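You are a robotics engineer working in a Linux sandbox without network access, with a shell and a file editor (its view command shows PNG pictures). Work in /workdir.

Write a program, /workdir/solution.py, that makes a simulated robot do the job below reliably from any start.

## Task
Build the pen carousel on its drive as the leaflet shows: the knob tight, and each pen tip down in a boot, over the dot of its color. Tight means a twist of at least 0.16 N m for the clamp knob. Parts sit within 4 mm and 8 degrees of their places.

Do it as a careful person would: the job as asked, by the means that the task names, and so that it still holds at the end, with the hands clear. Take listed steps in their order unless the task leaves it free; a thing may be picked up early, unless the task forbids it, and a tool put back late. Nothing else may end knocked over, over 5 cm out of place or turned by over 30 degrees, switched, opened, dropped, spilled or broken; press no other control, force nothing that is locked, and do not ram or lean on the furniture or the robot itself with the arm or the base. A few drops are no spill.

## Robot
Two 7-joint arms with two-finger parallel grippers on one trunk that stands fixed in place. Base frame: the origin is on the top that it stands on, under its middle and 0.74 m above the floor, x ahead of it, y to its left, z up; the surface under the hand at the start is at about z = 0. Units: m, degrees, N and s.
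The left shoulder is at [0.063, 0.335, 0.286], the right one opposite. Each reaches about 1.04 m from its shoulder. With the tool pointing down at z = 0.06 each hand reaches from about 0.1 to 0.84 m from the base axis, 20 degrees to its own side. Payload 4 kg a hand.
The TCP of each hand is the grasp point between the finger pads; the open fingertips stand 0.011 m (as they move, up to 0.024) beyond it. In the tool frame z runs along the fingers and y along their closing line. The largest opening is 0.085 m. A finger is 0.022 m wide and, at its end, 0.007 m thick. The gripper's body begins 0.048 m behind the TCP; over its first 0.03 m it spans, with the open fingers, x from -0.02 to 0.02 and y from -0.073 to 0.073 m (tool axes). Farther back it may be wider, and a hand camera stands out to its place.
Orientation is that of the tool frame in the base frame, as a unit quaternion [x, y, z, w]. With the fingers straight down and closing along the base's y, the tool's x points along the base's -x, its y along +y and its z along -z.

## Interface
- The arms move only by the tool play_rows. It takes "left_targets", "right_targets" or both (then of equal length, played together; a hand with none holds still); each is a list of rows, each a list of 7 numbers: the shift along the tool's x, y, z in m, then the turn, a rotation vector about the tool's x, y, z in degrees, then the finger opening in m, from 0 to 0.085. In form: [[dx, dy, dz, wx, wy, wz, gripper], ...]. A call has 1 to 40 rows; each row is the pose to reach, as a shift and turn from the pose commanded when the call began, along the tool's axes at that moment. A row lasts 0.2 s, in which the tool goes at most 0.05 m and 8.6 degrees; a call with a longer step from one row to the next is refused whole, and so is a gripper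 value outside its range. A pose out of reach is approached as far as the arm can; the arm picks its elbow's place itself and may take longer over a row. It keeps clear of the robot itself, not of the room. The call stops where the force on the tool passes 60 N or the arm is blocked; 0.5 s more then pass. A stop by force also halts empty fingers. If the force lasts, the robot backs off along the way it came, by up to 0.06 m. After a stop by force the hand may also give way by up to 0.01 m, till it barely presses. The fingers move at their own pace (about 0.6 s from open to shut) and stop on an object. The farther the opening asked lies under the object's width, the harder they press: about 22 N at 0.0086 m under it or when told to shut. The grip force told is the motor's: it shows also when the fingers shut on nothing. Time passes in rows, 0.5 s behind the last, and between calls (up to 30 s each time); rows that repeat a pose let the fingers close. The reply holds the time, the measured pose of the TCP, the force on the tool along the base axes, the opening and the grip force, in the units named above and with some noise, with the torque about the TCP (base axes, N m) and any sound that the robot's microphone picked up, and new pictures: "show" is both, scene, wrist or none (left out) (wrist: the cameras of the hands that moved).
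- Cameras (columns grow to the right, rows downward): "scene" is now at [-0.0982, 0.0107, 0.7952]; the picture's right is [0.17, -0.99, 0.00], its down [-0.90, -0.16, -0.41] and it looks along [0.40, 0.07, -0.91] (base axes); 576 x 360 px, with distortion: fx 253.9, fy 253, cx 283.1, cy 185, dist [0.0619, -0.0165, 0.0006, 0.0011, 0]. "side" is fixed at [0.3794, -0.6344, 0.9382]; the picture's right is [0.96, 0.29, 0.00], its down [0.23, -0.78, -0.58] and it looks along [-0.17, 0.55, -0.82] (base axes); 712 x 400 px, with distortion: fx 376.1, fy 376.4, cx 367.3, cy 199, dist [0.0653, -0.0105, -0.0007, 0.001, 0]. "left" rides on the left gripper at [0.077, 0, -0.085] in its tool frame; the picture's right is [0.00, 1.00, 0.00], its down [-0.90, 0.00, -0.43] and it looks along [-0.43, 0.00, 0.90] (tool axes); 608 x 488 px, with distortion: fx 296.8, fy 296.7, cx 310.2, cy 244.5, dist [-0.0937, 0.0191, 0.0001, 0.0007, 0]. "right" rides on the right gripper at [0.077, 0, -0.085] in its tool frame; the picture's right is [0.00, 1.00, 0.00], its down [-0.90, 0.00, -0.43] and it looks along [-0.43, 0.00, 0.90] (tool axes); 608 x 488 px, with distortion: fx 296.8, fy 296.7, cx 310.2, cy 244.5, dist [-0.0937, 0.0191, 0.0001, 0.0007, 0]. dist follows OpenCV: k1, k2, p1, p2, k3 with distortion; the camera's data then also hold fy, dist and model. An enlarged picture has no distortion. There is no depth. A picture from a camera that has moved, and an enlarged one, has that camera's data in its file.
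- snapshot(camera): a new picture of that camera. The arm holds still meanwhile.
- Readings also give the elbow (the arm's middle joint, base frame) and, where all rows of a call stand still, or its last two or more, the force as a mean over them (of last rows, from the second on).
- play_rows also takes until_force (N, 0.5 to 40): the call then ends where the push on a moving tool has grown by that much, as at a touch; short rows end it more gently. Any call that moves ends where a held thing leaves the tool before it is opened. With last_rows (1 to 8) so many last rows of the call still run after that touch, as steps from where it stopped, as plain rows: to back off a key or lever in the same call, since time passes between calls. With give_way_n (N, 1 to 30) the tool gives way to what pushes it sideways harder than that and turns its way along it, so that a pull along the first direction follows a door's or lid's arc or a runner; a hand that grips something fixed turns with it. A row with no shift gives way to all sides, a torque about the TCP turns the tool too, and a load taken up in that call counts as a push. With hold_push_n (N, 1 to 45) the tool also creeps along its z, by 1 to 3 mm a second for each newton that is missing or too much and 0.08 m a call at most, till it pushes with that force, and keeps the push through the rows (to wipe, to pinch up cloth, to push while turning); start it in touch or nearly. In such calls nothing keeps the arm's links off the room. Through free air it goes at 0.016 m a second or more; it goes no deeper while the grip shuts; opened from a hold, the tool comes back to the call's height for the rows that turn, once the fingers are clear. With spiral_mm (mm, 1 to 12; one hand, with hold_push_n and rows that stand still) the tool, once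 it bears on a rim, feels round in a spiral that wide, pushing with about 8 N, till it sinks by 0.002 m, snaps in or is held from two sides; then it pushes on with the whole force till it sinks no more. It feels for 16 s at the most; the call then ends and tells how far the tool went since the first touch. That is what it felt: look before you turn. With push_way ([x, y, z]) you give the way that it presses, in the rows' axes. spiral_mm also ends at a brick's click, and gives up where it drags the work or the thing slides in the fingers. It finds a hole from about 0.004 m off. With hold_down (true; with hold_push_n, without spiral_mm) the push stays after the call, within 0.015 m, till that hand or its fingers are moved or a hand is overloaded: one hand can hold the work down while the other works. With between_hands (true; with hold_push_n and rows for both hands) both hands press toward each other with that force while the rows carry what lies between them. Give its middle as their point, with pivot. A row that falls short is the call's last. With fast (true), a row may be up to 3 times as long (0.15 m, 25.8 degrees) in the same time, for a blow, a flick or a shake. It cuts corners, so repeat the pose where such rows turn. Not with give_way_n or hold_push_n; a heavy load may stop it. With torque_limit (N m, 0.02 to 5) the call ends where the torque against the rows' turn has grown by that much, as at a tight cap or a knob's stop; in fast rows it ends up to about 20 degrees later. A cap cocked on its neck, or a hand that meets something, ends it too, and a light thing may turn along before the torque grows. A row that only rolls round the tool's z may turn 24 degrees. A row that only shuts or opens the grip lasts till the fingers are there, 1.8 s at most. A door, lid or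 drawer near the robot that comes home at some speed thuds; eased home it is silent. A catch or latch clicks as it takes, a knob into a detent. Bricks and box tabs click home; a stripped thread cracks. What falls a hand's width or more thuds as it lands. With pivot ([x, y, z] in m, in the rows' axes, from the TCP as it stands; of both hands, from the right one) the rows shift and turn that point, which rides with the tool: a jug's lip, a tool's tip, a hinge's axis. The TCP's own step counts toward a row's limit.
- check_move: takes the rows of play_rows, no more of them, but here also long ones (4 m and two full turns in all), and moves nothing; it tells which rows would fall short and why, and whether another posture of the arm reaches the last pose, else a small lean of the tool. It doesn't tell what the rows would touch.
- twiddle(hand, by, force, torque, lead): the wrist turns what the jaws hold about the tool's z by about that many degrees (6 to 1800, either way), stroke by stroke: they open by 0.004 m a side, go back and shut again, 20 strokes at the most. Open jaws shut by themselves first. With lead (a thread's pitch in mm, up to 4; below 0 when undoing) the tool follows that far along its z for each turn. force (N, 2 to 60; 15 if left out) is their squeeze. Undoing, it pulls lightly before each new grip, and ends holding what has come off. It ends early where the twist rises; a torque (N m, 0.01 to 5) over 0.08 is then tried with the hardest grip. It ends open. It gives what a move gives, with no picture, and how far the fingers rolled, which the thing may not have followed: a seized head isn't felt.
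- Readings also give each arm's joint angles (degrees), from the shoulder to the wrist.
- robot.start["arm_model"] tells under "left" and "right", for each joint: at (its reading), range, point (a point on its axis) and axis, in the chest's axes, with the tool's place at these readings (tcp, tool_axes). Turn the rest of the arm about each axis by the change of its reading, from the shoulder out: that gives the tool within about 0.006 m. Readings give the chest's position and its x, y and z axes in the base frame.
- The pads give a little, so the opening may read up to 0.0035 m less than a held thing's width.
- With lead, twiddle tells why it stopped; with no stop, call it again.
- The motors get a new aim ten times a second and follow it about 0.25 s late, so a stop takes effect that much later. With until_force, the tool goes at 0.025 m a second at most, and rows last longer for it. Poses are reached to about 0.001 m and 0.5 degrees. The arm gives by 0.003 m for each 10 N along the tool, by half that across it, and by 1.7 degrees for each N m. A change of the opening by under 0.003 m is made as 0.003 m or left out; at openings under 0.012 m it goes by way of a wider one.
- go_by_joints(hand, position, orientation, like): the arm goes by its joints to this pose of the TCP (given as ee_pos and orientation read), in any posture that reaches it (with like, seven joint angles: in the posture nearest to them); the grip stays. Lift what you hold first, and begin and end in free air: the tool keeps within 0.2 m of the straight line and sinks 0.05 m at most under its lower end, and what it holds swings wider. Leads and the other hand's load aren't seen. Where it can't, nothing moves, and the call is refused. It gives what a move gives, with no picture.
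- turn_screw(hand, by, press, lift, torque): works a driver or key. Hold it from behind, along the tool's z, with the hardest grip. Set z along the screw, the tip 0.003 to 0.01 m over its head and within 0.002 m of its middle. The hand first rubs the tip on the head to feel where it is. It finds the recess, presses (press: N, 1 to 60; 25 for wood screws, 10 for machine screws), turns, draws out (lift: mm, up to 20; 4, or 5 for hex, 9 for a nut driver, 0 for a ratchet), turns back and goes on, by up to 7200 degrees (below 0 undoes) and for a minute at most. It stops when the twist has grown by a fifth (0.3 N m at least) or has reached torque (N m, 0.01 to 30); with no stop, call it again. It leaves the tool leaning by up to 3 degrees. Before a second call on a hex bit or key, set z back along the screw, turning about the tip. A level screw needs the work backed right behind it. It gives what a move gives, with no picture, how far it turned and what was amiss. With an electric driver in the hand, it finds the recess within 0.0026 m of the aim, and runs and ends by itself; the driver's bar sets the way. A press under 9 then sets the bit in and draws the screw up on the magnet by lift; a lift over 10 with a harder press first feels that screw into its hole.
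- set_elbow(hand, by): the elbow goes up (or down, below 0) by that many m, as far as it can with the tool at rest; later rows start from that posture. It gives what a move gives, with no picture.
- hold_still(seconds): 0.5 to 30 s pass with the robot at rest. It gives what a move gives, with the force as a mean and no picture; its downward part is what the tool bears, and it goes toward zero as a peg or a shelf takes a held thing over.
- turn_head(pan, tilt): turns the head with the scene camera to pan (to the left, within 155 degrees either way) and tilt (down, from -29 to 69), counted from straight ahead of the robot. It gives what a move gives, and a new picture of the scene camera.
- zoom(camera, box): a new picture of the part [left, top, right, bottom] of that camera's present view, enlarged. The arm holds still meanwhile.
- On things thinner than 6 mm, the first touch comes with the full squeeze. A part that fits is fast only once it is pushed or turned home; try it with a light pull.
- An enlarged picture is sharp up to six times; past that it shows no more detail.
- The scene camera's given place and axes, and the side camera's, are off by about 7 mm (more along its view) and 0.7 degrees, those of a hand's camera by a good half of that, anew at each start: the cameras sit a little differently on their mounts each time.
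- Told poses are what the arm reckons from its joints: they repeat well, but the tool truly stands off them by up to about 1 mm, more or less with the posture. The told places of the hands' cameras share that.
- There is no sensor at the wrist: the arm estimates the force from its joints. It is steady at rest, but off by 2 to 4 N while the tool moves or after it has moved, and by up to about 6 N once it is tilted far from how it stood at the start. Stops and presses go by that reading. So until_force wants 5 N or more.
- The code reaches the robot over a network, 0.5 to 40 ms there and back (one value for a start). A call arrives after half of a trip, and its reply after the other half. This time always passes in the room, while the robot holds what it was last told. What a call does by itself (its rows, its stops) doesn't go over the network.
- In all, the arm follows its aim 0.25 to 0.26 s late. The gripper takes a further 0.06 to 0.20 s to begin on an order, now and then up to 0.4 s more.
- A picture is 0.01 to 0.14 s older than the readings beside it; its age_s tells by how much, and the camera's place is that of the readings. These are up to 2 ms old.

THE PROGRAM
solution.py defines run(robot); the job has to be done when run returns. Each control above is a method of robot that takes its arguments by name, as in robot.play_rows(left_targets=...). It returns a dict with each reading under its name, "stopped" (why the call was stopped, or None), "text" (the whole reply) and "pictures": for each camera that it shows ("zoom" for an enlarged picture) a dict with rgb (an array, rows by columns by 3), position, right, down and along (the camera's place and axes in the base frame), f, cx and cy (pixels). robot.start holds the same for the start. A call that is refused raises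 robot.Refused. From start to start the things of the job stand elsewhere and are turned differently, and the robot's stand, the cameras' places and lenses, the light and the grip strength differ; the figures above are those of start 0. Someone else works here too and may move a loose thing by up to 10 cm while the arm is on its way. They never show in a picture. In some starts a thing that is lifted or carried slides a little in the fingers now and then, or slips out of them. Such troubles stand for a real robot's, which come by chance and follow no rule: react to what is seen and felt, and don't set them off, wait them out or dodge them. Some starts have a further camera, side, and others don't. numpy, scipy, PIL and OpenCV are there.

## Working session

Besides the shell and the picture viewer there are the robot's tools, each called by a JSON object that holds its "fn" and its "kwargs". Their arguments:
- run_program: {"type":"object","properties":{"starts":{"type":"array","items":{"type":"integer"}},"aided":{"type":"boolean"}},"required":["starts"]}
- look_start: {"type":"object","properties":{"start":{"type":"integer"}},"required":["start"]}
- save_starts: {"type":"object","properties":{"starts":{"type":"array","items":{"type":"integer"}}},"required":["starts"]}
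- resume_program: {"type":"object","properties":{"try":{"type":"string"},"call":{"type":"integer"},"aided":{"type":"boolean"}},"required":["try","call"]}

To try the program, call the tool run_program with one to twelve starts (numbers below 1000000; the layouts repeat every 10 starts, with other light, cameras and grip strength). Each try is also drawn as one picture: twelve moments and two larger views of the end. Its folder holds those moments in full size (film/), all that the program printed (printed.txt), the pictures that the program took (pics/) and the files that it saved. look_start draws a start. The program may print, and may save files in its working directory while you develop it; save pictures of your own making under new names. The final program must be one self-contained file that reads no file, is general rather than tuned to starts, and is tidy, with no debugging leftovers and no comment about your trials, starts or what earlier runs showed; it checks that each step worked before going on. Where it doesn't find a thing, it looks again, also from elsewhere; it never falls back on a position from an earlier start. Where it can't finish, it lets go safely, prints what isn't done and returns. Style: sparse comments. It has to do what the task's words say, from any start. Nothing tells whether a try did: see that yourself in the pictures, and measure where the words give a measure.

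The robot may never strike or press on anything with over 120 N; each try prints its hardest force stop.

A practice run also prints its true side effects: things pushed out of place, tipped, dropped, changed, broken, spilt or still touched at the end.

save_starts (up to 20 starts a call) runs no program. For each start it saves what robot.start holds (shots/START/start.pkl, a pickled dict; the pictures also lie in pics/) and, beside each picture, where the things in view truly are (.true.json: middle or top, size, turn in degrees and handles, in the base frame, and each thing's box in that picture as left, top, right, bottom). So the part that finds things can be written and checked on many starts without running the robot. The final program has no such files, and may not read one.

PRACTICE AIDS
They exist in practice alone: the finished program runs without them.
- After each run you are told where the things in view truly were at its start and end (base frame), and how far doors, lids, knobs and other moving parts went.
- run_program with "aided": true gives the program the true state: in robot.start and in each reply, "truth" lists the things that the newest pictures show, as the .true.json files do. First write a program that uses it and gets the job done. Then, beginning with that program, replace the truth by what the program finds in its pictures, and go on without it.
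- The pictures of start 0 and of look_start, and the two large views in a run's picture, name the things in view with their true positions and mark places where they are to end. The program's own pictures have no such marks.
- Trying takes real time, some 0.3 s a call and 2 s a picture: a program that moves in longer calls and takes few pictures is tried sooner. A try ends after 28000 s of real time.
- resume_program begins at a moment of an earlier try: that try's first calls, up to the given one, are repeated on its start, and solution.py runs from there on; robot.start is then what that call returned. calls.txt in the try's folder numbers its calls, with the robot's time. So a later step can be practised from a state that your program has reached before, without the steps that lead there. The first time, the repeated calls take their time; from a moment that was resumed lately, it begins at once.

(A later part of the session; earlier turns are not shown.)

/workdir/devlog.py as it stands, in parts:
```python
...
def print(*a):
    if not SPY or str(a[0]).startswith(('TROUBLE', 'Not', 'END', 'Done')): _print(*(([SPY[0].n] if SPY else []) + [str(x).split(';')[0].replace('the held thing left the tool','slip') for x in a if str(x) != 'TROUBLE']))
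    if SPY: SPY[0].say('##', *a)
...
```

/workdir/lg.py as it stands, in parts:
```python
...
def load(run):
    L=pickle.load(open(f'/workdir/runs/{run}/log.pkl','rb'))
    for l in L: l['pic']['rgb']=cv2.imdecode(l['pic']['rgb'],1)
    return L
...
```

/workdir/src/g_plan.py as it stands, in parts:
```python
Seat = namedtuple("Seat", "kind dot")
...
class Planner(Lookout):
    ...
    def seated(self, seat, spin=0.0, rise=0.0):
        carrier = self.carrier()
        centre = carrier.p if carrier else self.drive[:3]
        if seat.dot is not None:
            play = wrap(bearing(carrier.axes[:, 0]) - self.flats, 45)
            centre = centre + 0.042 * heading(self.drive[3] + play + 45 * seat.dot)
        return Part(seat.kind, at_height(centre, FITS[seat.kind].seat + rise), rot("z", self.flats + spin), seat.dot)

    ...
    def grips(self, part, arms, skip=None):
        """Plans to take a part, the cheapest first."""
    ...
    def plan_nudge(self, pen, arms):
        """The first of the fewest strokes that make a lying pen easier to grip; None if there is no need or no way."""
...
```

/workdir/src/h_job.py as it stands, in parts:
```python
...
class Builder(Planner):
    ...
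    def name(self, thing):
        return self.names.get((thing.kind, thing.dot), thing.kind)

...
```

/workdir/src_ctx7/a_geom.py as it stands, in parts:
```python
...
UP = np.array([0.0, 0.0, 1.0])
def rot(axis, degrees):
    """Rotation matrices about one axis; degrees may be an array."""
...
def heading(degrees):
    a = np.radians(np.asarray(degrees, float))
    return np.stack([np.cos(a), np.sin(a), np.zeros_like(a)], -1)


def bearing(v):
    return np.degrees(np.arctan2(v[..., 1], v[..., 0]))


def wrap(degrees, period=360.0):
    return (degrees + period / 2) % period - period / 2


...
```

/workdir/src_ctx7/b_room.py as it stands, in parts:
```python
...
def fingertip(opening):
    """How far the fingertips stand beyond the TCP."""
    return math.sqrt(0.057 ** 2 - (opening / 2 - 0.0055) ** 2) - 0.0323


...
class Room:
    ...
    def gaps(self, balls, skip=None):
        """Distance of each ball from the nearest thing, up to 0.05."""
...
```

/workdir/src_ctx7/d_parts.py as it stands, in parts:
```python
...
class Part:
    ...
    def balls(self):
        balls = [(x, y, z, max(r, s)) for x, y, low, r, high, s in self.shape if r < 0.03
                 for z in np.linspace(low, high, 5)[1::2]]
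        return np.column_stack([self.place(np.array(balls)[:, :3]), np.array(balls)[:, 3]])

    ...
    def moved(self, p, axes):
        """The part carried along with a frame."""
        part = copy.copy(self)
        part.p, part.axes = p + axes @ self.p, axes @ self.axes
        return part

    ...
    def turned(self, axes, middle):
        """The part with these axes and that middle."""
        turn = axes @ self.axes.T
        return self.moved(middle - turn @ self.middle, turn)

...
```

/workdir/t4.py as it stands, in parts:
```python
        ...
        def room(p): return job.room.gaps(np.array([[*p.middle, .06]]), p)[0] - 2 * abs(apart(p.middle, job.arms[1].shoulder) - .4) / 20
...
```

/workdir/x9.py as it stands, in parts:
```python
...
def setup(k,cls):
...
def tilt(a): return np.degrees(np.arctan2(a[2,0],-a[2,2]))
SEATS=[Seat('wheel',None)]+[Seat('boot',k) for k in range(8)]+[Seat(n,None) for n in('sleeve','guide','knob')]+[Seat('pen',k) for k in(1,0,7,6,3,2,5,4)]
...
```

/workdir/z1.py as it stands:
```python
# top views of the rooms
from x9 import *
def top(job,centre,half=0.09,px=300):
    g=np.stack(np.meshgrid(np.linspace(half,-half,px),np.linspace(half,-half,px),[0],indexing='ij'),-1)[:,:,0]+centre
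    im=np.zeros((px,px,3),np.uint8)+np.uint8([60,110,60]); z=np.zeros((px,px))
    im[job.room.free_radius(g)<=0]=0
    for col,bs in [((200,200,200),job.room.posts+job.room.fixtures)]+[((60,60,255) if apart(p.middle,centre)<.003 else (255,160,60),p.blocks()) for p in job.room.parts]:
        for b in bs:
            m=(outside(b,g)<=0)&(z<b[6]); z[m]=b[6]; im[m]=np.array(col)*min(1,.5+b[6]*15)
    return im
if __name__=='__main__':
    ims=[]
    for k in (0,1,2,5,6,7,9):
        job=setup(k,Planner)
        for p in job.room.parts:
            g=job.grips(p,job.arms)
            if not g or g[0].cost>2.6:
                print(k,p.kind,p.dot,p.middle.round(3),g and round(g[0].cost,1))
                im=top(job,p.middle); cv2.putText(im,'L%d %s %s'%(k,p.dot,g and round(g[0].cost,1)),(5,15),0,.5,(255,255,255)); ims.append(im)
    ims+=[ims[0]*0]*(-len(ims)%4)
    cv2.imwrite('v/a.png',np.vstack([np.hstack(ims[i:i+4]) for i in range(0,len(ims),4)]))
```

```bash
cd /workdir && cat src/d_parts.py
```

```text
SOCKETS = 42 * heading(45 * np.arange(8))[:, :2]
# A part is made of frusta (x, y, low, low radius, high, high radius) in mm, from the middle of its bottom.
SHAPES = {name: np.array(frusta) / 1000 for name, frusta in {
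    "wheel": [(0, 0, 0, 55, 4, 55), (0, 0, 4, 14, 24, 14)] + [(x, y, 4, 10.5, 12, 10.5) for x, y in SOCKETS],
    "boot": [(0, 0, 0, 7.6, 18.7, 7.9)],
    "sleeve": [(0, 0, 0, 12.5, 17, 12.5)],
    "guide": [(0, 0, 0, 33, 4, 33), (0, 0, 4, 14, 20, 14)] + [(x, y, 0, 11, 5, 11) for x, y in SOCKETS],
    "knob": [(0, 0, 0, 7.5, 12, 7.5), (0, 0, 12, 14.6, 24, 14.6)],
    "pen": [(0, 0, 0, 0.6, 11.7, 3.1), (0, 0, 11.7, 3.1, 16.7, 6), (0, 0, 16.7, 6, 33, 6), (0, 0, 33, 8.2, 36, 8.2),
            (0, 0, 36, 6, 55, 6)]}.items()}
# Further sharp rims (x, y, height, radius) in mm.
RIMS = {"boot": [(0, 0, 17.7, 4.8)], "sleeve": [(0, 0, 17, 8.9)], "guide": [(x, y, 5, 7.3) for x, y in SOCKETS]}
TINTS = {kind: unit(np.array(tint)) for kind, tint in {
    "wheel": (-0.1, 0.4, 1, 0), "boot": (1, -0.12, 0, 0), "sleeve": (0, 0, 0.3, 1), "guide": (0, 0, 0, 1),
    "knob": (-0.1, 0.4, 1, 0)}.items()}
ROUND = heading(np.arange(0, 360, 7.5))
COLLAR, UNSURE = 0.0345, 0.35


def lying(way):
    """Axes of a part whose top points along a bearing."""
    return rot("z", way) @ rot("y", 90)


class Part:
    def __init__(self, kind, p, axes, dot=None):
        self.kind, self.p, self.axes, self.dot = kind, np.array(p, float), axes, dot
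        self.shape = SHAPES[kind]
        self.height, self.radius, self.large = self.shape[:, 4].max(), self.shape[:, 3].max(), kind in ("wheel", "guide")
        self.score, self.support, self.fitted, self.unlike = 1.0, 0.0, False, None

    def along(self, distance):
        return self.p + distance * self.axes[:, 2]

    @property
    def middle(self):
        """The middle of the part; of a pen, that of its coloured barrel."""
        return self.along(COLLAR if self.kind == "pen" else self.height / 2)

    @property
    def upright(self):
        return self.axes[2, 2] > 0.9

    def place(self, points):
        return self.p + points @ self.axes.T

    def solids(self):
        """The two rims of each thin slice."""
        slices = []
        for x, y, low, r, high, s in self.shape:
            rims = np.linspace([x, y, low] + r * ROUND, [x, y, high] + s * ROUND, math.ceil((high - low) / 0.006) + 1)
            slices += [self.place(np.vstack(pair)) for pair in zip(rims, rims[1:])]
        return slices

    def blocks(self):
        flat = math.hypot(*self.axes[:2, 2])
        prisms = []
        for x, y, low, r, high, s in self.shape:
            a, b = self.place(np.array([[x, y, low], [x, y, high]]))
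            radius = max(r, s) if flat < 0.7 else (r + s) / 2
            top = max(a[2], b[2]) + radius * flat
            half, rounding = (apart(a, b) / 2, radius * (flat > 0.7)), radius * (flat <= 0.7)
            prisms.append(block((a + b) / 2, top, rounding, half, bearing(b - a)))
        return prisms

    def balls(self):
        balls = [(x, y, z, max(r, s)) for x, y, low, r, high, s in self.shape if r < 0.03
                 for z in np.linspace(low, high, 5)[1::2]]
        return np.column_stack([self.place(np.array(balls)[:, :3]), np.array(balls)[:, 3]])

    def core(self, share=0.6):
        """Points within the part's coloured body, at that share of its radius."""
        return self.place(np.array([[x, y, z] + share * min(r, s) * way for x, y, low, r, high, s in self.shape if r > 0.001
                                    for z in np.linspace(low + 0.001, high - 0.001, int((high - low) / 0.006) + 1)
                                    for way in ROUND[::8]]))

    def overlaps(self, other):
        return apart(self.middle, other.middle) < 0.11 and any(
            (outside(prism, b.core()) <= 0).any() for a, b in ((self, other), (other, self)) for prism in a.blocks())

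    def moved(self, p, axes):
        """The part carried along with a frame."""
        part = copy.copy(self)
        part.p, part.axes = p + axes @ self.p, axes @ self.axes
        return part

    def within(self, p, axes):
        """The part as seen from a frame."""
        return self.moved(-axes.T @ p, axes.T)

    def turned(self, axes, middle):
        """The part with these axes and that middle."""
        turn = axes @ self.axes.T
        return self.moved(middle - turn @ self.middle, turn)

    def flipped(self):
        return self.turned(self.axes @ rot("x", 180), self.middle)


def ring(radius, near, far, count=16, centre=(0, 0)):
    """Template points (x, y, height on the near side, height on the far side) in mm."""
    return [(centre[0] + x, centre[1] + y, near, far) for x, y, _ in radius * heading(np.arange(count) * 360 / count)]


def strip(xs, ys, z):
    return [(x, y, z, z) for x in xs for y in ys]


# Kind, its points of one colour, those round them, and turns to try.
TEMPLATES = [
    ("wheel", ring(50, 2, 4) + ring(28, 4, 4, 8), ring(61, 0, 4, 24), [0]),
    ("guide", ring(28, 4, 4) + [p for c in SOCKETS for p in ring(8.7, 5, 5, 4, c)], ring(57, 0, 5, 24) + ring(42, 2, 2, 8),
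     np.arange(0, 45, 5)),
    ("pen", strip(np.linspace(-11, 25, 10), (-3.5, 0, 3.5), 8.5) + strip([7], (-6.5, 6.5), 8.5),
     strip((-15, -9, -3, 1, 14, 20, 25), (-9.5, 9.5), 8.5) + strip((-24, -19, 31, 33), (-4, 0, 4), 8.5), np.arange(0, 360, 12)),
    ("knob", ring(12, 11, 24) + ring(6, 24, 24, 6), ring(18.5, 6, 24), [0]),
    ("sleeve", ring(10.7, 17, 17), ring(15.5, 0, 17) + ring(5, 17, 17, 8), [0]),
    ("boot", ring(6.3, 3, 19, 8) + ring(6.7, 19, 19, 8), ring(11, 0, 19), [0])]


def template_points(view, centres, points, turn):
    points = np.array(points) / 1000
    offsets = points[:, :2] @ rot("z", turn)[:2, :2].T
    far = (centres[:, :2] - view.place[:2]) @ offsets.T > 0
    return centres[:, None] + np.dstack([np.broadcast_to(offsets, far.shape + (2,)), np.where(far, points[:, 3], points[:, 2])])


def match(view, seen, centres, kind, inner, outer, turn):
    """How well the template fits at each centre: one colour within, and others, mostly mat, round it."""
    pixels = [view.pixel(template_points(view, centres, points, turn)) for points in (inner, outer)]
    shown = [sample(seen, where) for where in pixels]
    tints = [sample(view.tint, where) for where in pixels]
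    own = unit((tints[0] * shown[0][..., None]).sum(1))
    within, around = [(np.clip(np.einsum("ijk,ik->ij", t, own), 0, 1) * s).sum(1) / (s.sum(1) + 1e-6)
                      for t, s in zip(tints, shown)]
    on_mat = (sample(view.mat, pixels[1]) * shown[1]).sum(1) / (shown[1].sum(1) + 1e-6)
    score = within - around - 0.4 * (1 - shown[0].mean(1)) - 0.15 * (1 - shown[1].mean(1)) - np.maximum(0.45 - on_mat, 0) * 2
    if kind == "pen":
        tip = view.pixel(template_points(view, centres, strip((-23, -20.5, -18), [0], 7), turn))
        metal = np.maximum(1 - sample(view.mat, tip), 0.6 * (1 - sample(seen, tip)))
        return score - 0.25 * (1 - metal.mean(1))
    return score - 2 * np.maximum(0.8 - own @ TINTS[kind], 0)


def detect(view, cover, prisms, kinds=SHAPES):
    """Possible parts in their usual poses on the mat, outside these blocks."""
    seen = (cover < 0).astype(np.float32)
    points = patch(view.ground(np.array(view.rgb.shape[1::-1]) / 2, 0), min(0.28, 150 / view.focal), 0.0015)
    free = np.all([outside(prism, points) > 0.002 for prism in prisms], 0)
    solid = view.at((1 - view.mat) * seen, points + 0.008 * UP)
    bulk = ndimage.uniform_filter(solid, 31)
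    near = ndimage.binary_closing(solid > 0.5, iterations=7) & (bulk < 0.85)
    lattice = np.indices(solid.shape)
    found = []
    for kind, inner, outer, turns in TEMPLATES:
        model = Part(kind, 0.0082 * UP - 0.0275 * heading(0), lying(0)) if kind == "pen" else Part(kind, 0 * UP, np.eye(3))
        if model.large:
            cells = np.argwhere(free & (bulk > 0.75) & (ndimage.uniform_filter(solid, 85) < 0.85) & (lattice % 2 == 0).all(0))
        else:
            cells = np.argwhere(free & near & ((lattice.sum(0) % 2 == 0) | (len(turns) == 1)))
        if kind not in kinds or not len(cells):
            continue
        centres = points[tuple(cells.T)]
        scores = np.array([match(view, seen, centres, kind, inner, outer, turn) for turn in turns])
        best = scores.max(0)
        while best.max() > 0.62:
            i = best.argmax()
            found.append(model.moved(centres[i], rot("z", turns[scores[:, i].argmax()])))
            found[-1].score = best[i]
            best[np.linalg.norm(centres - centres[i], axis=1) < 1.3 * model.radius] = 0
    return found


def edges(view, part):
    """Points and directions of the part's edges that it doesn't hide itself."""
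    eye = part.axes.T @ (view.place - part.p)
    points, ways, owners = [], [], []

    def add(places, directions, owner):
        points.append(places)
        ways.append(np.broadcast_to(directions, places.shape))
        owners.extend([owner] * len(places))

    def add_rim(x, y, z, radius, owner):
        angles = np.linspace(0, 360, int(min(radius, 0.03) * 4000) + 4, endpoint=False)
        add([x, y, z] + radius * heading(angles), heading(angles + 90), owner)

    for i, (x, y, low, r, high, s) in enumerate(part.shape):
        add_rim(x, y, low, r, i)
        add_rim(x, y, high, s, i)
        toward = eye - [x, y, low]
        spread = math.degrees(math.acos(np.clip((r + (s - r) / (high - low) * toward[2]) / math.hypot(*toward[:2]), -1, 1)))
        for way in heading(bearing(toward) + np.array([-spread, spread])) if spread > 45 else []:
            a, b = [x, y, low] + r * way, [x, y, high] + s * way
            add(np.linspace(a, b, int((high - low) / 0.0012) + 2)[1:-1], unit(b - a), i)
    for x, y, z, radius in np.reshape(RIMS.get(part.kind, []), (-1, 4)) / 1000 if eye[2] > abs(eye[0]) + abs(eye[1]) else []:
        add_rim(x, y, z, radius, -1)
    for angle in (0, 90, 180, 270) if part.large else []:
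        side = heading(angle + 90)
        add(part.height * UP + 0.00615 * heading(angle) + np.linspace(-0.005, 0.005, 9)[:, None] * side, side, -1)
    points, ways, owners = np.vstack(points), np.vstack(ways), np.array(owners)
    rays = points[:, None] + unit(eye - points)[:, None] * np.array([0, 0.5, 1, 2, 4, 7, 11, 16, 22, 30])[:, None] / 1000
    hidden = np.zeros(len(points), bool)
    for i, (x, y, low, r, high, s) in enumerate(part.shape):
        z = rays[..., 2]
        radius = r + (s - r) * np.clip((z - low) / (high - low), 0, 1)
        depth = np.minimum(radius - np.hypot(rays[..., 0] - x, rays[..., 1] - y), np.minimum(z - low, high - z))
        hidden |= (owners >= 0) & ((depth > 0.0001).any(1) | ((depth[:, 0] > -0.0001) & (owners != i)))
    return part.place(points[~hidden]), ways[~hidden] @ part.axes.T


def edge_profiles(view, cover, points, ways, steps):
    """The points that show, their normals in the picture, and the edge strength at these steps along them."""
    if len(points):
        shown = view.at(cover, points[None], HIDDEN)[0] < points[:, 2] + 0.0015
        points, ways = points[shown], ways[shown]
    if len(points) < 12:
        return points, None, None
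    pixels = view.pixel(points)
    tangents = unit(view.pixel(points + 1e-4 * ways) - pixels)
    normals = tangents[:, ::-1] * [1, -1]
    lines = pixels[:, None] + normals[:, None] * steps[:, None]
    slope = sum(sample(view.soft, lines + (normals + k * tangents)[:, None])
                - sample(view.soft, lines + (k * tangents - normals)[:, None]) for k in (-1.5, 0, 1.5))
    clear = sample(cover, lines, HIDDEN) < points[:, 2:] + 0.0015
    return points, normals, np.linalg.norm(slope, axis=-1) / (3 * view.grain) * clear


def fit_edges(sights, model, shifts, turns, pivot, reaches=(0.004, 0.002, 0.001, 0.0007)):
    """The shift and turn that lay a model's edges on those in the sights, and the share of them that agree.

    A sight is a view with its cover; model gives the edges for a view, shift and turn."""
    p, axes, support = np.zeros(3), np.eye(3), 0.0
    scales = [view.focal / view.depth(pivot) for view, _ in sights]
    pixel = 1 / np.mean(scales)
    for reach in np.maximum(reaches, 3 * pixel):
        steps, centre = np.linspace(-reach, reach, 33), p + axes @ pivot
        slopes, strength = [], []
        for (view, cover), scale in zip(sights, scales):
            points, normals, profiles = edge_profiles(view, cover, *model(view, p, axes), steps * scale)
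            if profiles is not None:
                motions = [np.broadcast_to(v, points.shape) for v in shifts] + [np.cross(w, points - centre) for w in turns]
                slopes.append(((view.pixel(points + 1e-4 * np.array(motions)) - view.pixel(points)) * normals).sum(2).T
                              / (1e-4 * scale))
                strength.append(profiles)
        if not slopes:
            return p, axes, 0.0
        slopes, strength = np.vstack(slopes), np.vstack(strength)
        peaks = (strength >= ndimage.maximum_filter1d(strength, 3, axis=1)) * strength ** 2 / (strength ** 2 + 16)
        peaks[:, [0, -1]] = 0
        x, stiff = np.zeros(slopes.shape[1]), np.diag([0.01] * len(shifts) + [2e-5] * len(turns))
        for width in reach * np.array([0.7, 0.5, 0.35, 0.25, 0.2, 0.2]):
            weights = peaks * np.exp(-0.5 * ((steps - (slopes @ x)[:, None]) / max(width, 0.8 * pixel)) ** 2)
            weights /= weights.sum(1, keepdims=True) + 0.1
            x = np.linalg.solve(slopes.T * weights.sum(1) @ slopes + stiff, slopes.T @ weights @ steps)
        turn = Rotation.from_rotvec(x[len(shifts):] @ np.reshape(turns, (-1, 3))).as_matrix()
        p, axes = centre + x[:len(shifts)] @ np.array(shifts) + turn @ (p - centre), turn @ axes
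        near = np.abs(steps - (slopes @ x)[:, None]) < max(0.0005, 1.1 * pixel)
        support = float((peaks * near).max(1).mean())
    return p, axes, support


def fit_part(sights, part, shifts, turns=(), **options):
    p, axes, support = fit_edges(sights, lambda view, *pose: edges(view, part.moved(*pose)), shifts, turns, part.middle, **options)
    part = part.moved(p, axes)
    part.support = support
    return part


def turned_to_fit(view, cover, part):
    """A wheel or guide turned so that its sockets and its square hole lie on those in the picture."""
    def strength(angle):
        points, ways = edges(view, Part(part.kind, part.p, part.axes @ rot("z", angle)))
        off_axis = np.abs(np.linalg.norm(np.cross(points - part.p, part.axes[:, 2]), axis=1) - 0.042) < 0.0112
        profiles = edge_profiles(view, cover, points[off_axis], ways[off_axis], np.linspace(-1.5, 1.5, 7))[2]
        return 0 if profiles is None else np.minimum(profiles.max(1), 6).mean()

    angle = max(np.arange(0, 45, 1.5), key=strength)
    round_hole = [part.place(part.height * UP + 0.0072 * heading(angle + a + np.arange(0, 360, 90))) for a in (0, 45)]
    flats, corners = [view.at(view.rgb, points[None]).mean() for points in round_hole]
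    return part.turned(part.axes @ rot("z", angle + 45 * (flats < corners)), part.middle)


def refine(sights, part):
    """A resting part, shifted and turned level until it fits its edges."""
    level = np.eye(3)[:2]
    if abs(part.axes[2, 2]) < 0.9:
        return fit_part(sights, part, level, [UP, unit(np.cross(UP, part.axes[:, 2]))] if part.kind == "pen" else [UP])
    if not part.large:
        return fit_part(sights, part, level)
    part = turned_to_fit(*sights[0], fit_part(sights, part, level, reaches=(0.004, 0.002)))
    return fit_part(sights, part, level, [UP], reaches=(0.002, 0.001, 0.0007))


def openness(sights, boot):
    """Above 0 where the boot's top shows a hole or its bottom shows none, below 0 for the reverse."""
    votes = 0.0
    for view, _ in sights:
        facing = unit(view.place - boot.middle) @ boot.axes[:, 2]
        end = boot.height * (facing > 0) * UP
        hole, wall = [np.median(view.at(view.rgb, boot.place(end + r * ROUND)[None])[..., 0]) + 3 for r in (0.0025, 0.0062)]
        votes += facing ** 3 * np.clip(4 * (0.75 - hole / wall), -1, 1)
    return votes


def unlike_dots(sights, pen):
    """How unlike the pen's barrel is to each dot."""
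    unlike = []
    for view, cover in sights:
        aside = unit(np.cross(pen.axes[:, 2], view.place - pen.middle))
        points = pen.along(np.linspace(0.019, 0.052, 24)[:, None])[:, None] + np.outer([-0.003, 0, 0.003], aside)
        shown = view.at(cover, points, HIDDEN) < points[..., 2]
        unlike += [mismatch(np.median(view.at(view.relative, points)[shown], 0), view.dots)] if shown.any() else []
    return np.mean(unlike or [np.ones(8)], 0)


def locate(sights, likeness, part, spot, guesses):
    """A part near a spot, however it lies, from views of several sides with their maps of its colour; or None."""
    step, bulk = 0.002, 0.4 * part.radius
    grid = patch(at_height(spot, 0), 0.085, step)[:, :, None] + np.arange(-0.01, 0.125, step)[:, None] * UP
    volume = np.mean([np.where(view.at(cover, grid, HIDDEN) > grid[..., 2] + 0.002, UNSURE, view.at(like, grid))
                      for (view, cover), like in zip(sights, likeness)], 0) * (grid[..., 2] >= 0)

    def agreement(points):
        cells = np.round((points - grid[0, 0, 0]) / step).astype(int)
        return volume.ravel()[np.ravel_multi_index(np.moveaxis(cells, -1, 0), volume.shape, "clip")].mean(-1)

    centres = grid.reshape(-1, 3)[np.argsort(-ndimage.gaussian_filter(volume, bulk / step).ravel())[:750:3]]
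    frames = rot("z", 137.508 * np.arange(400)) @ rot("y", np.degrees(np.arccos(np.linspace(1, -1, 400))))
    skin = (part.core(0.85) - part.middle) @ part.axes
    scores = np.array([agreement(centres[:, None] + skin @ frame.T) for frame in frames])
    guesses = list(guesses)
    for _ in range(8 if part.large else 20):
        i, j = np.unravel_index(scores.argmax(), scores.shape)
        guesses.append(part.turned(frames[i], centres[j]))
        scores[np.ix_(frames[:, :, 2] @ frames[i, :, 2] > 0.92, np.linalg.norm(centres - centres[j], axis=1) < 2.5 * bulk)] = 0
    fits = []
    for guess in guesses:
        guess = fit_part(sights, guess, np.eye(3), guess.axes.T[:2], reaches=(0.005, 0.003, 0.002))
        guess = turned_to_fit(*sights[0], guess) if part.large else guess
        fits.append(fit_part(sights, guess, np.eye(3), guess.axes.T[:2 + part.large], reaches=(0.002, 0.001, 0.0007)))
        fits[-1].score = agreement(fits[-1].core(0.85))
    best = max(fits, key=lambda fit: fit.support + fit.score)
    print("   locate", part.kind, best.middle, best.axes[:, 2].round(2), "support %.2f colour %.2f" % (best.support, best.score), "open %.2f" % openness(sights, best))  # DEV
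    if best.support < 0.5 or best.score < 0.58:
        return None
    wrong_way = {"boot": openness(sights, best) < 0, "sleeve": best.axes[2, 2] < 0}.get(part.kind)
    return best.flipped() if wrong_way else best


def pick_out(candidates):
    """The best candidates that don't overlap; a large part outweighs the small ones that it explains."""
    bonus = {"wheel": 0.3, "guide": 0.3, "pen": 0.12, "knob": 0.1}
    parts = []
    for part in sorted(candidates, key=lambda c: -c.score - bonus.get(c.kind, 0)):
        if not any(part.overlaps(other) for other in parts):
            parts.append(part)
    return parts
```

```bash
cd /workdir && grep -v "Traceback\|AttributeError\|^ \+File\|^    \|\^\^" v/dry_a.txt | sed -n '/layout 7/,$p' | grep -v "seat Seat" | tail -22 | cut -c1-160; for r in 027_start90 022_start80; do grep -h "nudge\|take pen\|TROUBLE\|## lay" runs/$r/trace.txt | cut -c1-140; echo; done
```

```text
## take pen 0 right cost 4.1 [0.1475 0.0347 0.0082] 0.0164 0.0284 25
## lay [ 0.45   -0.21    0.0089] cost 1.9
## take pen 0 right cost 1.2 [ 0.4514 -0.2085  0.0082] 0.012 0.024 45
## take pen 1 left cost 4.7 [ 0.1134 -0.1732  0.0082] 0.012 0.024 0
## lay [0.45   0.18   0.0089] cost 1.7
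## take pen 1 left cost 1.0 [0.4503 0.1814 0.0082] 0.012 0.024 35
## take pen 7 left cost 5.2 [0.2184 0.0752 0.0082] 0.012 0.019 -40
## lay [0.45   0.24   0.0089] cost 2.8
## take pen 7 left cost 2.1 [0.4496 0.2373 0.0082] 0.012 0.024 35
## nudge 6 left cost 8.9 [ 0.2981 -0.0913  0.0082] 0.01 [0.0115 0.0163 0.    ] [ 0.2947 -0.0908  0.0408] 0
## take pen 6 left cost 7.5 [ 0.303  -0.0831  0.0082] 0.012 0.019 0
## TROUBLE the fingers didn't get the green pen
## take pen 6 right cost 8.0 [ 0.2987 -0.0843  0.0082] 0.012 0.016 0
## lay [ 0.45   -0.15    0.0089] cost 1.7
## take pen 6 right cost 1.2 [ 0.4479 -0.1482  0.0082] 0.012 0.024 45
## take pen 5 right cost 1.4 [ 0.0966 -0.1407  0.0082] 0.012 0.024 57
## take pen 3 left cost 1.8 [ 0.1716 -0.0596  0.0082] 0.012 0.024 35
## take pen 2 right cost 4.1 [ 0.3503 -0.2821  0.0082] 0.012 0.024 -20
## lay [ 0.42   -0.27    0.0089] cost 2.5
## take pen 2 left cost 1.7 [ 0.4178 -0.2728  0.0082] 0.012 0.024 35
## take pen 4 left cost 7.1 [ 0.2963 -0.1079  0.0082] 0.012 0.024 0
## lay [0.45   0.21   0.0089] cost 2.9
## take pen 4 right cost 1.8 [0.4517 0.2108 0.0082] 0.012 0.024 45

## lay [ 0.45   -0.15    0.0127] cost 0.5
## take pen 0 right cost 4.1 [0.1476 0.0338 0.0082] 0.0164 0.0284 25
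## lay [ 0.45   -0.21    0.0089] cost 1.9
## take pen 0 right cost 1.3 [ 0.4544 -0.2076  0.0082] 0.012 0.024 45
## take pen 1 left cost 4.8 [ 0.1141 -0.1741  0.0082] 0.012 0.024 0
## lay [0.45   0.18   0.0089] cost 1.7
## take pen 1 left cost 1.0 [0.451  0.1819 0.0082] 0.012 0.024 35
## take pen 7 left cost 5.1 [0.2184 0.0739 0.0082] 0.012 0.019 -40
## lay [0.45   0.24   0.0089] cost 3.0
## take pen 7 left cost 1.6 [0.4508 0.2381 0.0082] 0.012 0.024 35
## TROUBLE stopped in row 4 (left hand): the held thing left the tool; the commanded pose is now the measured one
## take pen 7 left cost 1.7 [0.4599 0.2396 0.0092] 0.012 0.024 -35
## nudge 6 left cost 8.8 [ 0.2982 -0.0928  0.0082] 0.005 [0.0057 0.0082 0.    ] [ 0.2977 -0.0883  0.0408] 0
## nudge 6 right cost 8.8 [ 0.2983 -0.0921  0.0082] 0.005 [0.0058 0.0082 0.    ] [ 0.2979 -0.0875  0.0408] 0
## take pen 6 right cost 7.3 [ 0.303  -0.0836  0.0082] 0.012 0.019 0
## TROUBLE the fingers didn't get the green pen
## TROUBLE the green pen isn't where it was
## nudge 6 left cost 9.0 [ 0.2982 -0.0883  0.0082] 0.005 [0.0033 0.0094 0.    ] [ 0.2994 -0.085   0.0408] 0
## take pen 6 left cost 6.8 [ 0.3003 -0.0824  0.0082] 0.012 0.019 0
## TROUBLE the fingers didn't get the green pen
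## TROUBLE the green pen isn't where it was
## take pen 6 left cost 9.3 [ 0.2938 -0.0868  0.0094] 0.012 0.016 0
## lay [0.45   0.18   0.0089] cost 2.5
## take pen 6 left cost 1.2 [0.4538 0.1769 0.0082] 0.012 0.024 -45
## take pen 3 left cost 1.8 [ 0.1719 -0.0606  0.0082] 0.012 0.024 35
## take pen 5 right cost 1.4 [ 0.0968 -0.1416  0.0082] 0.012 0.024 57
## take pen 2 right cost 4.1 [ 0.3518 -0.2839  0.0082] 0.012 0.024 -20
## lay [ 0.45   -0.3     0.0097] cost 2.2
## take pen 2 left cost 1.5 [ 0.4472 -0.3019  0.0082] 0.012 0.024 57
## take pen 4 left cost 7.1 [ 0.2962 -0.1088  0.0082] 0.012 0.024 0
## lay [0.45   0.21   0.0089] cost 3.0
## take pen 4 right cost 2.1 [0.4522 0.212  0.0082] 0.012 0.024 45
```

```bash
cd /workdir && sed -n '/layout 7/,/no room/p' v/dry_a.txt | grep "take pen\|nudge\|lay \|TROUBLE" | cut -c1-160; cat z8.py | head -30; ls -la v/room*.pkl
```

```text
take pen 0 right cost 4.2 [0.1514 0.0341 0.0082] 0.0164 0.0284 25
lay [ 0.42   -0.18    0.0089] cost 2.0
take pen 0 right cost 1.4 [ 0.42   -0.18    0.0082] 0.012 0.024 35
take pen 1 left cost 4.8 [ 0.114  -0.1744  0.0082] 0.012 0.024 0
lay [0.45   0.21   0.0089] cost 2.9
take pen 1 right cost 1.6 [0.45   0.21   0.0082] 0.012 0.024 57
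take pen 7 left cost 5.0 [0.2194 0.0743 0.0082] 0.012 0.019 -40
lay [0.42   0.21   0.0089] cost 2.3
take pen 7 left cost 1.4 [0.42   0.21   0.0082] 0.012 0.024 -45
nudge 6 left cost 8.6 [ 0.2994 -0.0924  0.0082] 0.005 [0.0058 0.0082 0.    ] [ 0.299  -0.0878  0.0408] 0
TROUBLE the fingers have no room at the green pen
# hard pens of the real layouts at the pen stage
from z1 import *
ims=[]
for k in map(int,sys.argv[1:]):
    job=setup(k,Planner); job.room.parts=[p for p in job.room.parts if p.kind=='pen']
    for seat in SEATS[:12]:
        x=job.seated(seat); x.fitted=True; job.room.parts.append(x)
    for p in job.room.parts[:8]:
        if p.kind!='pen': continue
        keep=p.p.copy(); g=job.grips(p,job.arms)
        for n in range(6):
            t=time.time(); r=job.plan_nudge(p,job.arms)
            if not r: break
            w=unit(r.stroke)
            print('L',k,'pen',p.dot,p.middle.round(3),'grip',g and round(g[0].cost,1),'->',round(r.cost,1),r.arm.name,'tilt',round(tilt(r.axes)),'len',r.width,'turn',round(wrap(bearing(w)-bearing(p.axes[:,2]))),'roll' if np.linalg.norm(r.stroke)>1.9*r.width else 'push','%.1fs'%(time.time()-t))
            p.p=p.p+r.width*w; g=job.grips(p,job.arms)
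        if n or not g or g[0].cost>4: print('    L',k,p.dot,'end grip',g and round(g[0].cost,1),'%.1fs'%(time.time()-t))
        p.p=keep
-rw-r--r-- 1 agent agent 884818 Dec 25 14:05 v/room0.pkl
-rw-r--r-- 1 agent agent 884818 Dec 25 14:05 v/room1.pkl
-rw-r--r-- 1 agent agent 884746 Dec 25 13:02 v/room2.pkl
-rw-r--r-- 1 agent agent 884818 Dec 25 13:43 v/room3.pkl
-rw-r--r-- 1 agent agent 884818 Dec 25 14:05 v/room5.pkl
-rw-r--r-- 1 agent agent 884746 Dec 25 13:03 v/room6.pkl
-rw-r--r-- 1 agent agent 884818 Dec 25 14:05 v/room7.pkl
-rw-r--r-- 1 agent agent 884818 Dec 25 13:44 v/room8.pkl
-rw-r--r-- 1 agent agent 884746 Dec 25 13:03 v/room9.pkl
```

```bash
cd /workdir && cat z1.py | head -30; cat g4.py; grep -n "nudge 6" -B4 runs/027_start90/trace.txt | cut -c1-120
```

```text
# top views of the rooms
from x9 import *
def top(job,centre,half=0.09,px=300):
    g=np.stack(np.meshgrid(np.linspace(half,-half,px),np.linspace(half,-half,px),[0],indexing='ij'),-1)[:,:,0]+centre
    im=np.zeros((px,px,3),np.uint8)+np.uint8([60,110,60]); z=np.zeros((px,px))
    im[job.room.free_radius(g)<=0]=0
    for col,bs in [((200,200,200),job.room.posts+job.room.fixtures)]+[((60,60,255) if apart(p.middle,centre)<.003 else (255,160,60),p.blocks()) for p in job.room.parts]:
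        for b in bs:
            m=(outside(b,g)<=0)&(z<b[6]); z[m]=b[6]; im[m]=np.array(col)*min(1,.5+b[6]*15)
    return im
if __name__=='__main__':
    ims=[]
    for k in (0,1,2,5,6,7,9):
        job=setup(k,Planner)
        for p in job.room.parts:
            g=job.grips(p,job.arms)
            if not g or g[0].cost>2.6:
                print(k,p.kind,p.dot,p.middle.round(3),g and round(g[0].cost,1))
                im=top(job,p.middle); cv2.putText(im,'L%d %s %s'%(k,p.dot,g and round(g[0].cost,1)),(5,15),0,.5,(255,255,255)); ims.append(im)
    ims+=[ims[0]*0]*(-len(ims)%4)
    cv2.imwrite('v/a.png',np.vstack([np.hstack(ims[i:i+4]) for i in range(0,len(ims),4)]))
from lg import *
ims=[]; cache={}
for a in sys.argv[1:]:
    r,i=a.split(':'); run=glob.glob('runs/*'+r)[-1][5:] if '_' not in r else r
    if run not in cache: cache[run]=load(run)
    im=bgr(cache[run][int(i)],.8); cv2.putText(im,a[-12:],(5,25),0,.8,(0,255,255),2); ims.append(cv2.resize(im,(400,321),interpolation=cv2.INTER_AREA))
mont(ims,'v/a.png',4)
475-351 zoom l [222, 154, 391, 290] # 90
476-##    track pen [-0.0391  0.3776 -0.    ] 0.68 0.68  
477-##    colour 6 [4.02 2.48 2.54 1.77 1.04 3.84 0.2  2.17]
478-##    track pen [ 0.6769 -0.2303  0.    ] 0.59 0.59  
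479:## nudge 6 left cost 8.9 [ 0.2981 -0.0913  0.0082] 0.01 [0.0115 0.0163 0.    ] [ 0.2947 -0.0908  0.0408] 0
```

```bash
cd /workdir && cat > q4.py <<'E'
from z1 import *
job=setup(0,Planner); pens={p.dot:p for p in job.room.parts if p.kind=='pen'}
job.room.parts=[pens[6],pens[4]]
for seat in SEATS[:12]:
    x=job.seated(seat); x.fitted=True; job.room.parts.append(x)
g,b=pens[6],pens[4]; print(g.middle,bearing(g.axes[:,2]),b.middle,bearing(b.axes[:,2]))
a=top(job,g.middle,0.07,560)
L=load('027_start90'); im=cv2.resize(bgr(L[90],.8),(698,560)); cv2.imwrite('v/a.png',np.hstack([a,im]))
for p in (g,b):
    G=job.grips(p,job.arms); print(p.dot,[(round(x.cost,1),x.arm.name[0],round(tilt(x.axes)),round(np.degrees(np.arcsin(x.axes[2,1]))),x.opening) for x in G[:4]])
E
python q4.py
```

```text
[ 0.2994 -0.0924  0.0082] -35.360126691189734 [ 0.2985 -0.1089  0.0082] 153.3836165052873
6 []
4 []
```

View /workdir/v/a.png

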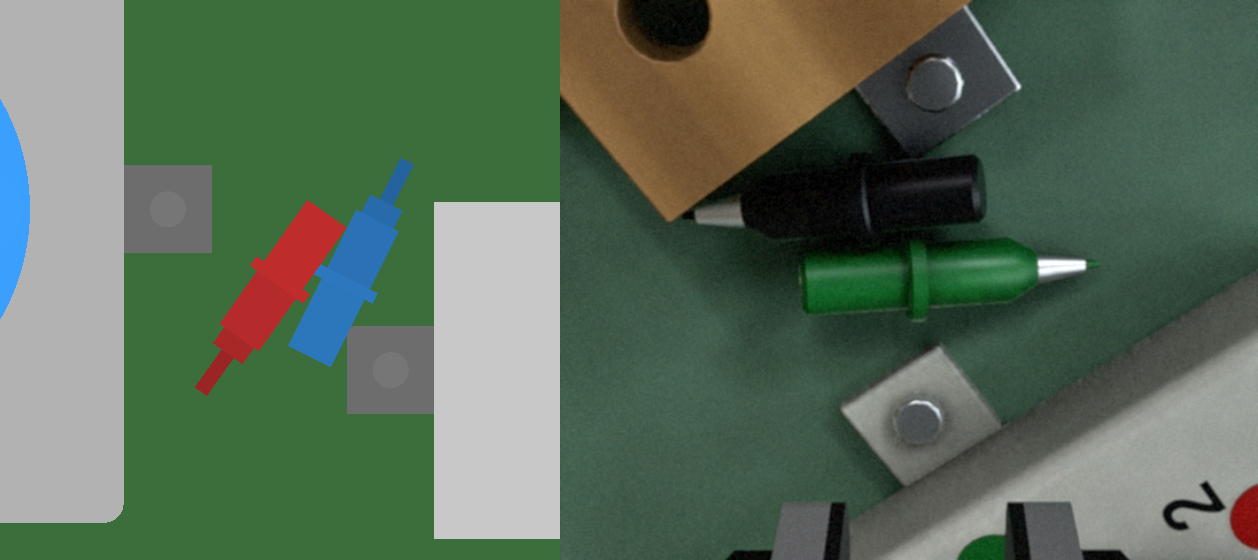

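```bash
cd /workdir && sed -n '479,520p' runs/027_start90/trace.txt | cut -c1-175; grep -h -B6 "didn't get the" runs/02[27]*/trace.txt | grep "take\|TROUBLE\|(1, " | cut -c1-150
```

```text
## nudge 6 left cost 8.9 [ 0.2981 -0.0913  0.0082] 0.01 [0.0115 0.0163 0.    ] [ 0.2947 -0.0908  0.0408] 0
352 play l 1012+2.7 [ 0.2955 -0.0921  0.1253] q [59 35 -2 94  2 51 63] F [0.0, -1.2, -0.4] w 0.0 17.0 (1, [0.0, 0.0, 0.0, 0.0])  
353 play l 1013+0.9 [ 0.2957 -0.0911  0.0761] q [59 39 -2 97  2 44 63] F [-1.9, -0.7, -0.4] w 0.0 17.2 (2, [-0.3, 0.2, 50.0, 0.0])  
354 play l 1015+1.9 [ 0.2956 -0.0913  0.0404] q [59 43 -2 98  3 39 62] F [-0.6, 0.9, -0.7] w 0.0 17.5 (7, [0.0, 0.0, 35.0, 0.0]) {'until_force': 10} 
355 play l 1016+0.7 [ 0.2959 -0.0917  0.0399] q [59 43 -2 98  3 39 62] F [-0.4, 1.2, 1.8] w 0.0 17.4 (1, [0.0, 0.0, 2.0, 0.0])  
356 play l 1018+1.9 [ 0.3071 -0.0753  0.0399] q [ 57  42  -3 100   3  38  64] F [-1.3, -0.4, 0.5] w 0.0 17.6 (7, [-20.0, 0.0, 0.0, 0.0]) {'until_force': 15} 
357 play l 1019+1.1 [ 0.3067 -0.0755  0.0741] q [57 39 -2 99  2 43 65] F [1.6, -0.5, -1.2] w 0.0 17.1 (3, [0.0, 0.0, -35.0, 0.0])  
358 play l 1020+1.1 [ 0.2954 -0.0914  0.126 ] q [59 35 -3 94  2 51 63] F [-0.3, 1.9, -1.7] w 0.03 0.0 (2, [20.0, -0.0, -52.0, 30.0])  
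359 zoom l [223, 165, 389, 298] # 91
##    track pen [0.4285 2.0235 0.    ] 0.78 0.78  
360 go_b l 1031+10.5 [ 0.331  -0.0806  0.1178] q [ 31  39 -33  97  18  46 137] F [-1.0, 0.5, -0.7] w 0.03 0.2   
361 zoom l [220, 119, 403, 266] # 92
##    track pen [-0.0709 -0.3741 -0.    ] 0.75 0.75  
##    colour 6 [3.97 2.53 2.6  1.82 1.13 3.89 0.29 2.12]
##    track pen [ 0.1675 -0.4287  0.    ] 0.77 0.77  
## take pen 6 left cost 7.5 [ 0.303  -0.0831  0.0082] 0.012 0.019 0
362 play l 1032+1.9 [ 0.3242 -0.0949  0.07  ] q [ 42  45 -26  93  24  48 128] F [0.8, 2.1, 0.7] w 0.0188 0.1 (2, [0.0, -8.3, 49.8, 19.0])  
363 play l 1035+2.1 [ 0.3243 -0.0943  0.0343] q [ 43  48 -24  94  26  44 126] F [0.1, 1.6, 0.1] w 0.0188 0.0 (7, [0.0, 0.0, 35.0, 19.0]) {'until_force': 10} 
364 play l 1040+5.5 [ 0.3245 -0.0943  0.0353] q [ 43  48 -25  94  26  44 126] F [0.5, 2.2, 2.7] w 0.004 1.5 (1, [0.0, 0.0, 0.0, 4.0])  
## TROUBLE the fingers didn't get the green pen
365 play l 1041+0.9 [ 0.3246 -0.0945  0.0345] q [ 43  48 -25  94  26  44 126] F [0.0, 1.7, 1.1] w 0.01 0.3 (1, [0.0, 0.0, 0.0, 10.0])  
366 play l 1043+2.0 [ 0.3242 -0.0944  0.1601] q [ 39  38 -31  87  21  61 131] F [1.1, 0.0, -2.2] w 0.01 0.1 (7, [-0.3, -0.5, -125.5, 10.0])  
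367 go_b l 1056+12.5 [0.3608 0.329  0.3998] q [ 4 -2  4 92  0 90  0] F [0.3, 0.5, -1.5] w 0.01 0.1   
368 go_b r 1061+5.4 [ 0.3236 -0.0928  0.1191] q [ 43  22   1 120  -1  38 113] F [0.6, 1.1, -0.6] w 0.0168 0.0   
369 zoom r [213, 121, 399, 270] # 93
##    track pen [-4.3638 -1.1474  0.    ] 0.39 0.86  
##    colour 6 [3.97 2.45 2.65 1.83 1.19 3.94 0.27 1.96]
##    track pen [0.2946 0.0588 0.    ] 0.88 0.88  
## take pen 6 right cost 8.0 [ 0.2987 -0.0843  0.0082] 0.012 0.016 0
370 play r 1067+6.2 [ 0.3196 -0.0922  0.0687] q [ 42  29   0 123   0  29 115] F [0.4, 0.2, 1.2] w 0.0168 0.0 (2, [3.4, -1.6, 50.3, 16.0])  
371 play r 1069+1.9 [ 0.3199 -0.0925  0.0337] q [ 42  34  -1 124   1  22 115] F [-0.3, 1.1, 0.8] w 0.0168 0.0 (7, [0.0, 0.0, 35.0, 16.0]) {'until_force': 10} 
372 play r 1070+0.9 [ 0.3199 -0.0924  0.0339] q [ 42  34  -1 124   1  22 115] F [-0.3, 1.2, 1.3] w 0.012 15.0 (1, [0.0, 0.0, 0.0, 4.0])  
373 play r 1071+1.5 [ 0.32   -0.0926  0.1043] q [ 42  24   0 121   0  35 116] F [-0.1, 1.3, -0.9] w 0.012 15.2 (5, [0.0, 0.0, -70.0, 4.0])  
## lay [ 0.45   -0.15    0.0089] cost 1.7
374 go_b r 1074+2.9 [ 0.4502 -0.1767  0.1004] q [ 13  30  -2 112 -14  37  87] F [-0.9, 2.5, -1.1] w 0.012 15.3   
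375 play r 1078+3.5 [ 0.4494 -0.1764  0.0305] q [ 11  38  -5 115 -16  25  90] F [-0.1, 1.3, 0.2] w 0.012 15.2 (15, [-12.2, 0.0, 68.9, 4.0]) {'until_force': 10} 
376 play r 1079+0.9 [ 0.4495 -0.1764  0.0305] q [ 11  38  -5 115 -16  25  90] F [-0.2, 1.4, 0.2] w 0.02 0.0 (1, [0.0, 0.0, 0.0, 20.0])  
377 play r 1080+1.1 [ 0.4497 -0.1765  0.0649] q [ 11  34  -4 114 -15  30  88] F [0.3, 1.3, -1.0] w 0.02 0.0 (3, [6.1, 0.0, -34.5, 20.0])  
378 play r 1081+0.9 [ 0.4499 -0.1912  0.1147] q [ 11  28  -2 112 -14  39  89] F [-0.3, 0.7, -1.1] w 0.02 0.1 (2, [-6.1, 0.0, -50.5, 20.0])  
379 go_b r 1085+4.4 [ 0.4501 -0.2365  0.0867] q [-51  57 -51 113  -5  35 106] F [2.4, 1.8, -1.1] w 0.02 0.1   
380 zoom r [219, 146, 394, 286] # 94
##    track pen [-2.1076  1.8471 -0.    ] 0.95 0.95  
## take pen 6 right cost 7.3 [ 0.303  -0.0836  0.0082] 0.012 0.019 0
399 play r 897+1.8 [ 0.3241 -0.0938  0.0362] q [ 42  34   1 124  -1  23 -66] F [1.0, -1.0, 2.2] w 0.0041 0.3 (1, [0.0, 0.0, 0.0, 4.0])  
## TROUBLE the fingers didn't get the green pen
## take pen 6 left cost 6.8 [ 0.3003 -0.0824  0.0082] 0.012 0.019 0
428 play l 952+1.9 [ 0.3233 -0.0888  0.0358] q [ 58  44   1  96  -1  40 138] F [0.1, 0.6, 6.6] w 0.0 27.9 (1, [0.0, 0.0, 0.0, 4.0])  
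## TROUBLE the fingers didn't get the green pen
## take boot None right cost 1.7 [0.2134 0.1156 0.0093] 0.016 0.028 0
174 play r 307+0.9 [0.2134 0.1152 0.0353] q [ 70  42  -1 101   1  36  94] F [-0.1, 0.2, 0.8] w 0.0083 0.0 (1, [0.0, 0.0, 0.0, 8.0])  
## TROUBLE the fingers didn't get the boot
## take pen 6 left cost 7.5 [ 0.303  -0.0831  0.0082] 0.012 0.019 0
364 play l 1040+5.5 [ 0.3245 -0.0943  0.0353] q [ 43  48 -25  94  26  44 126] F [0.5, 2.2, 2.7] w 0.004 1.5 (1, [0.0, 0.0, 0.0, 4.0])  
## TROUBLE the fingers didn't get the green pen
## take boot None right cost 0.8 [0.254  0.1095 0.0093] 0.016 0.028 0
124 play r 248+1.0 [0.2538 0.1097 0.0352] q [64 43 -3 99  3 38 96] F [-2.1, -2.0, 2.4] w 0.0072 0.1 (1, [0.0, 0.0, 0.0, 8.0])  
## TROUBLE the fingers didn't get the boot
```

```bash
cd /workdir && cat > q5.py <<'E'
from z1 import *
job=setup(0,Planner); pens={p.dot:p for p in job.room.parts if p.kind=='pen'}
job.room.parts=[pens[6],pens[4]]
for seat in SEATS[:12]+[Seat('pen',d) for d in (0,1,7)]:
    x=job.seated(seat); x.fitted=True; job.room.parts.append(x)
for x in job.room.parts:
    if x.kind=='knob': x.p[2]=.09
g,b=pens[6],pens[4]; side=heading(bearing(g.axes[:,2])+90); g0=g.moved(0*UP,np.eye(3))
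rng=np.random.default_rng(int(sys.argv[1]))
for s in np.arange(0,0.0125,0.002):
  for rep in range(2):
    ax,turn=rng.normal(0,.0015)*rep,rng.normal(0,4)*rep
    n=g0.turned(rot('z',turn)@g0.axes,g0.middle+s*side+ax*g0.axes[:,2]); g.p,g.axes=n.p,n.axes
    t=time.time(); G=job.grips(g,job.arms); r=job.plan_nudge(g,job.arms)
    d=lambda x:'%.1f %s t%d r%d o%d at %.0f'%(x.cost,x.arm.name[0],tilt(x.axes),np.degrees(np.arcsin(x.axes[2,1])),x.opening*1000,((x.p+fingertip(.012)*x.axes[:,2]-g.p)@g.axes[:,2])*1000)
    print('%4.0f %4.1f %4.1f'%(s*1000,ax*1000,turn),'gap %.1f'%(job.room.gaps(g.balls(),g).min()*1000),'grip',G and d(G[0]),'| nudge',r and '%.1f len %.0f turn %.0f %s'%(r.cost,r.width*1000,wrap(bearing(r.stroke)-bearing(g.axes[:,2])),'roll' if np.linalg.norm(r.stroke)>1.9*r.width else 'push'),'%.0fs'%(time.time()-t),flush=True)
E
timeout 550 python q5.py 1
```

```text
   0  0.0  0.0 gap -0.1 grip [] | nudge 8.9 len 5 turn 90 roll 2s
   0  0.5 -5.2 gap -0.7 grip [] | nudge 8.9 len 5 turn 90 roll 4s
   2  0.0  0.0 gap 1.5 grip [] | nudge 8.4 len 5 turn 90 roll 3s
   2 -0.8  2.3 gap 2.0 grip [] | nudge 8.2 len 5 turn 90 roll 3s
   4  0.0  0.0 gap 3.2 grip [] | nudge None 3s
   4  0.0  2.2 gap 3.2 grip [] | nudge 8.0 len 5 turn 90 roll 1s
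   6 -0.0 -0.0 gap 5.0 grip [] | nudge 7.7 len 5 turn 90 roll 2s
   6 -0.7  2.4 gap 5.0 grip [] | nudge 9.1 len 10 turn -180 push 4s
   8  0.0 -0.0 gap 3.5 grip [] | nudge None 3s
   8 -1.2 -1.0 gap 3.1 grip [] | nudge 8.7 len 5 turn -90 push 2s
  10  0.0 -0.0 gap 1.9 grip 6.1 l t0 r16 o16 at 58 | nudge None 3s
  10  1.9  4.0 gap 2.9 grip 4.9 l t0 r0 o16 at 58 | nudge None 3s
  12 -0.0 -0.0 gap 0.4 grip 4.7 l t0 r8 o16 at 58 | nudge None 2s
  12 -0.3 -1.7 gap 0.3 grip 5.0 l t0 r8 o16 at 58 | nudge None 2s
```

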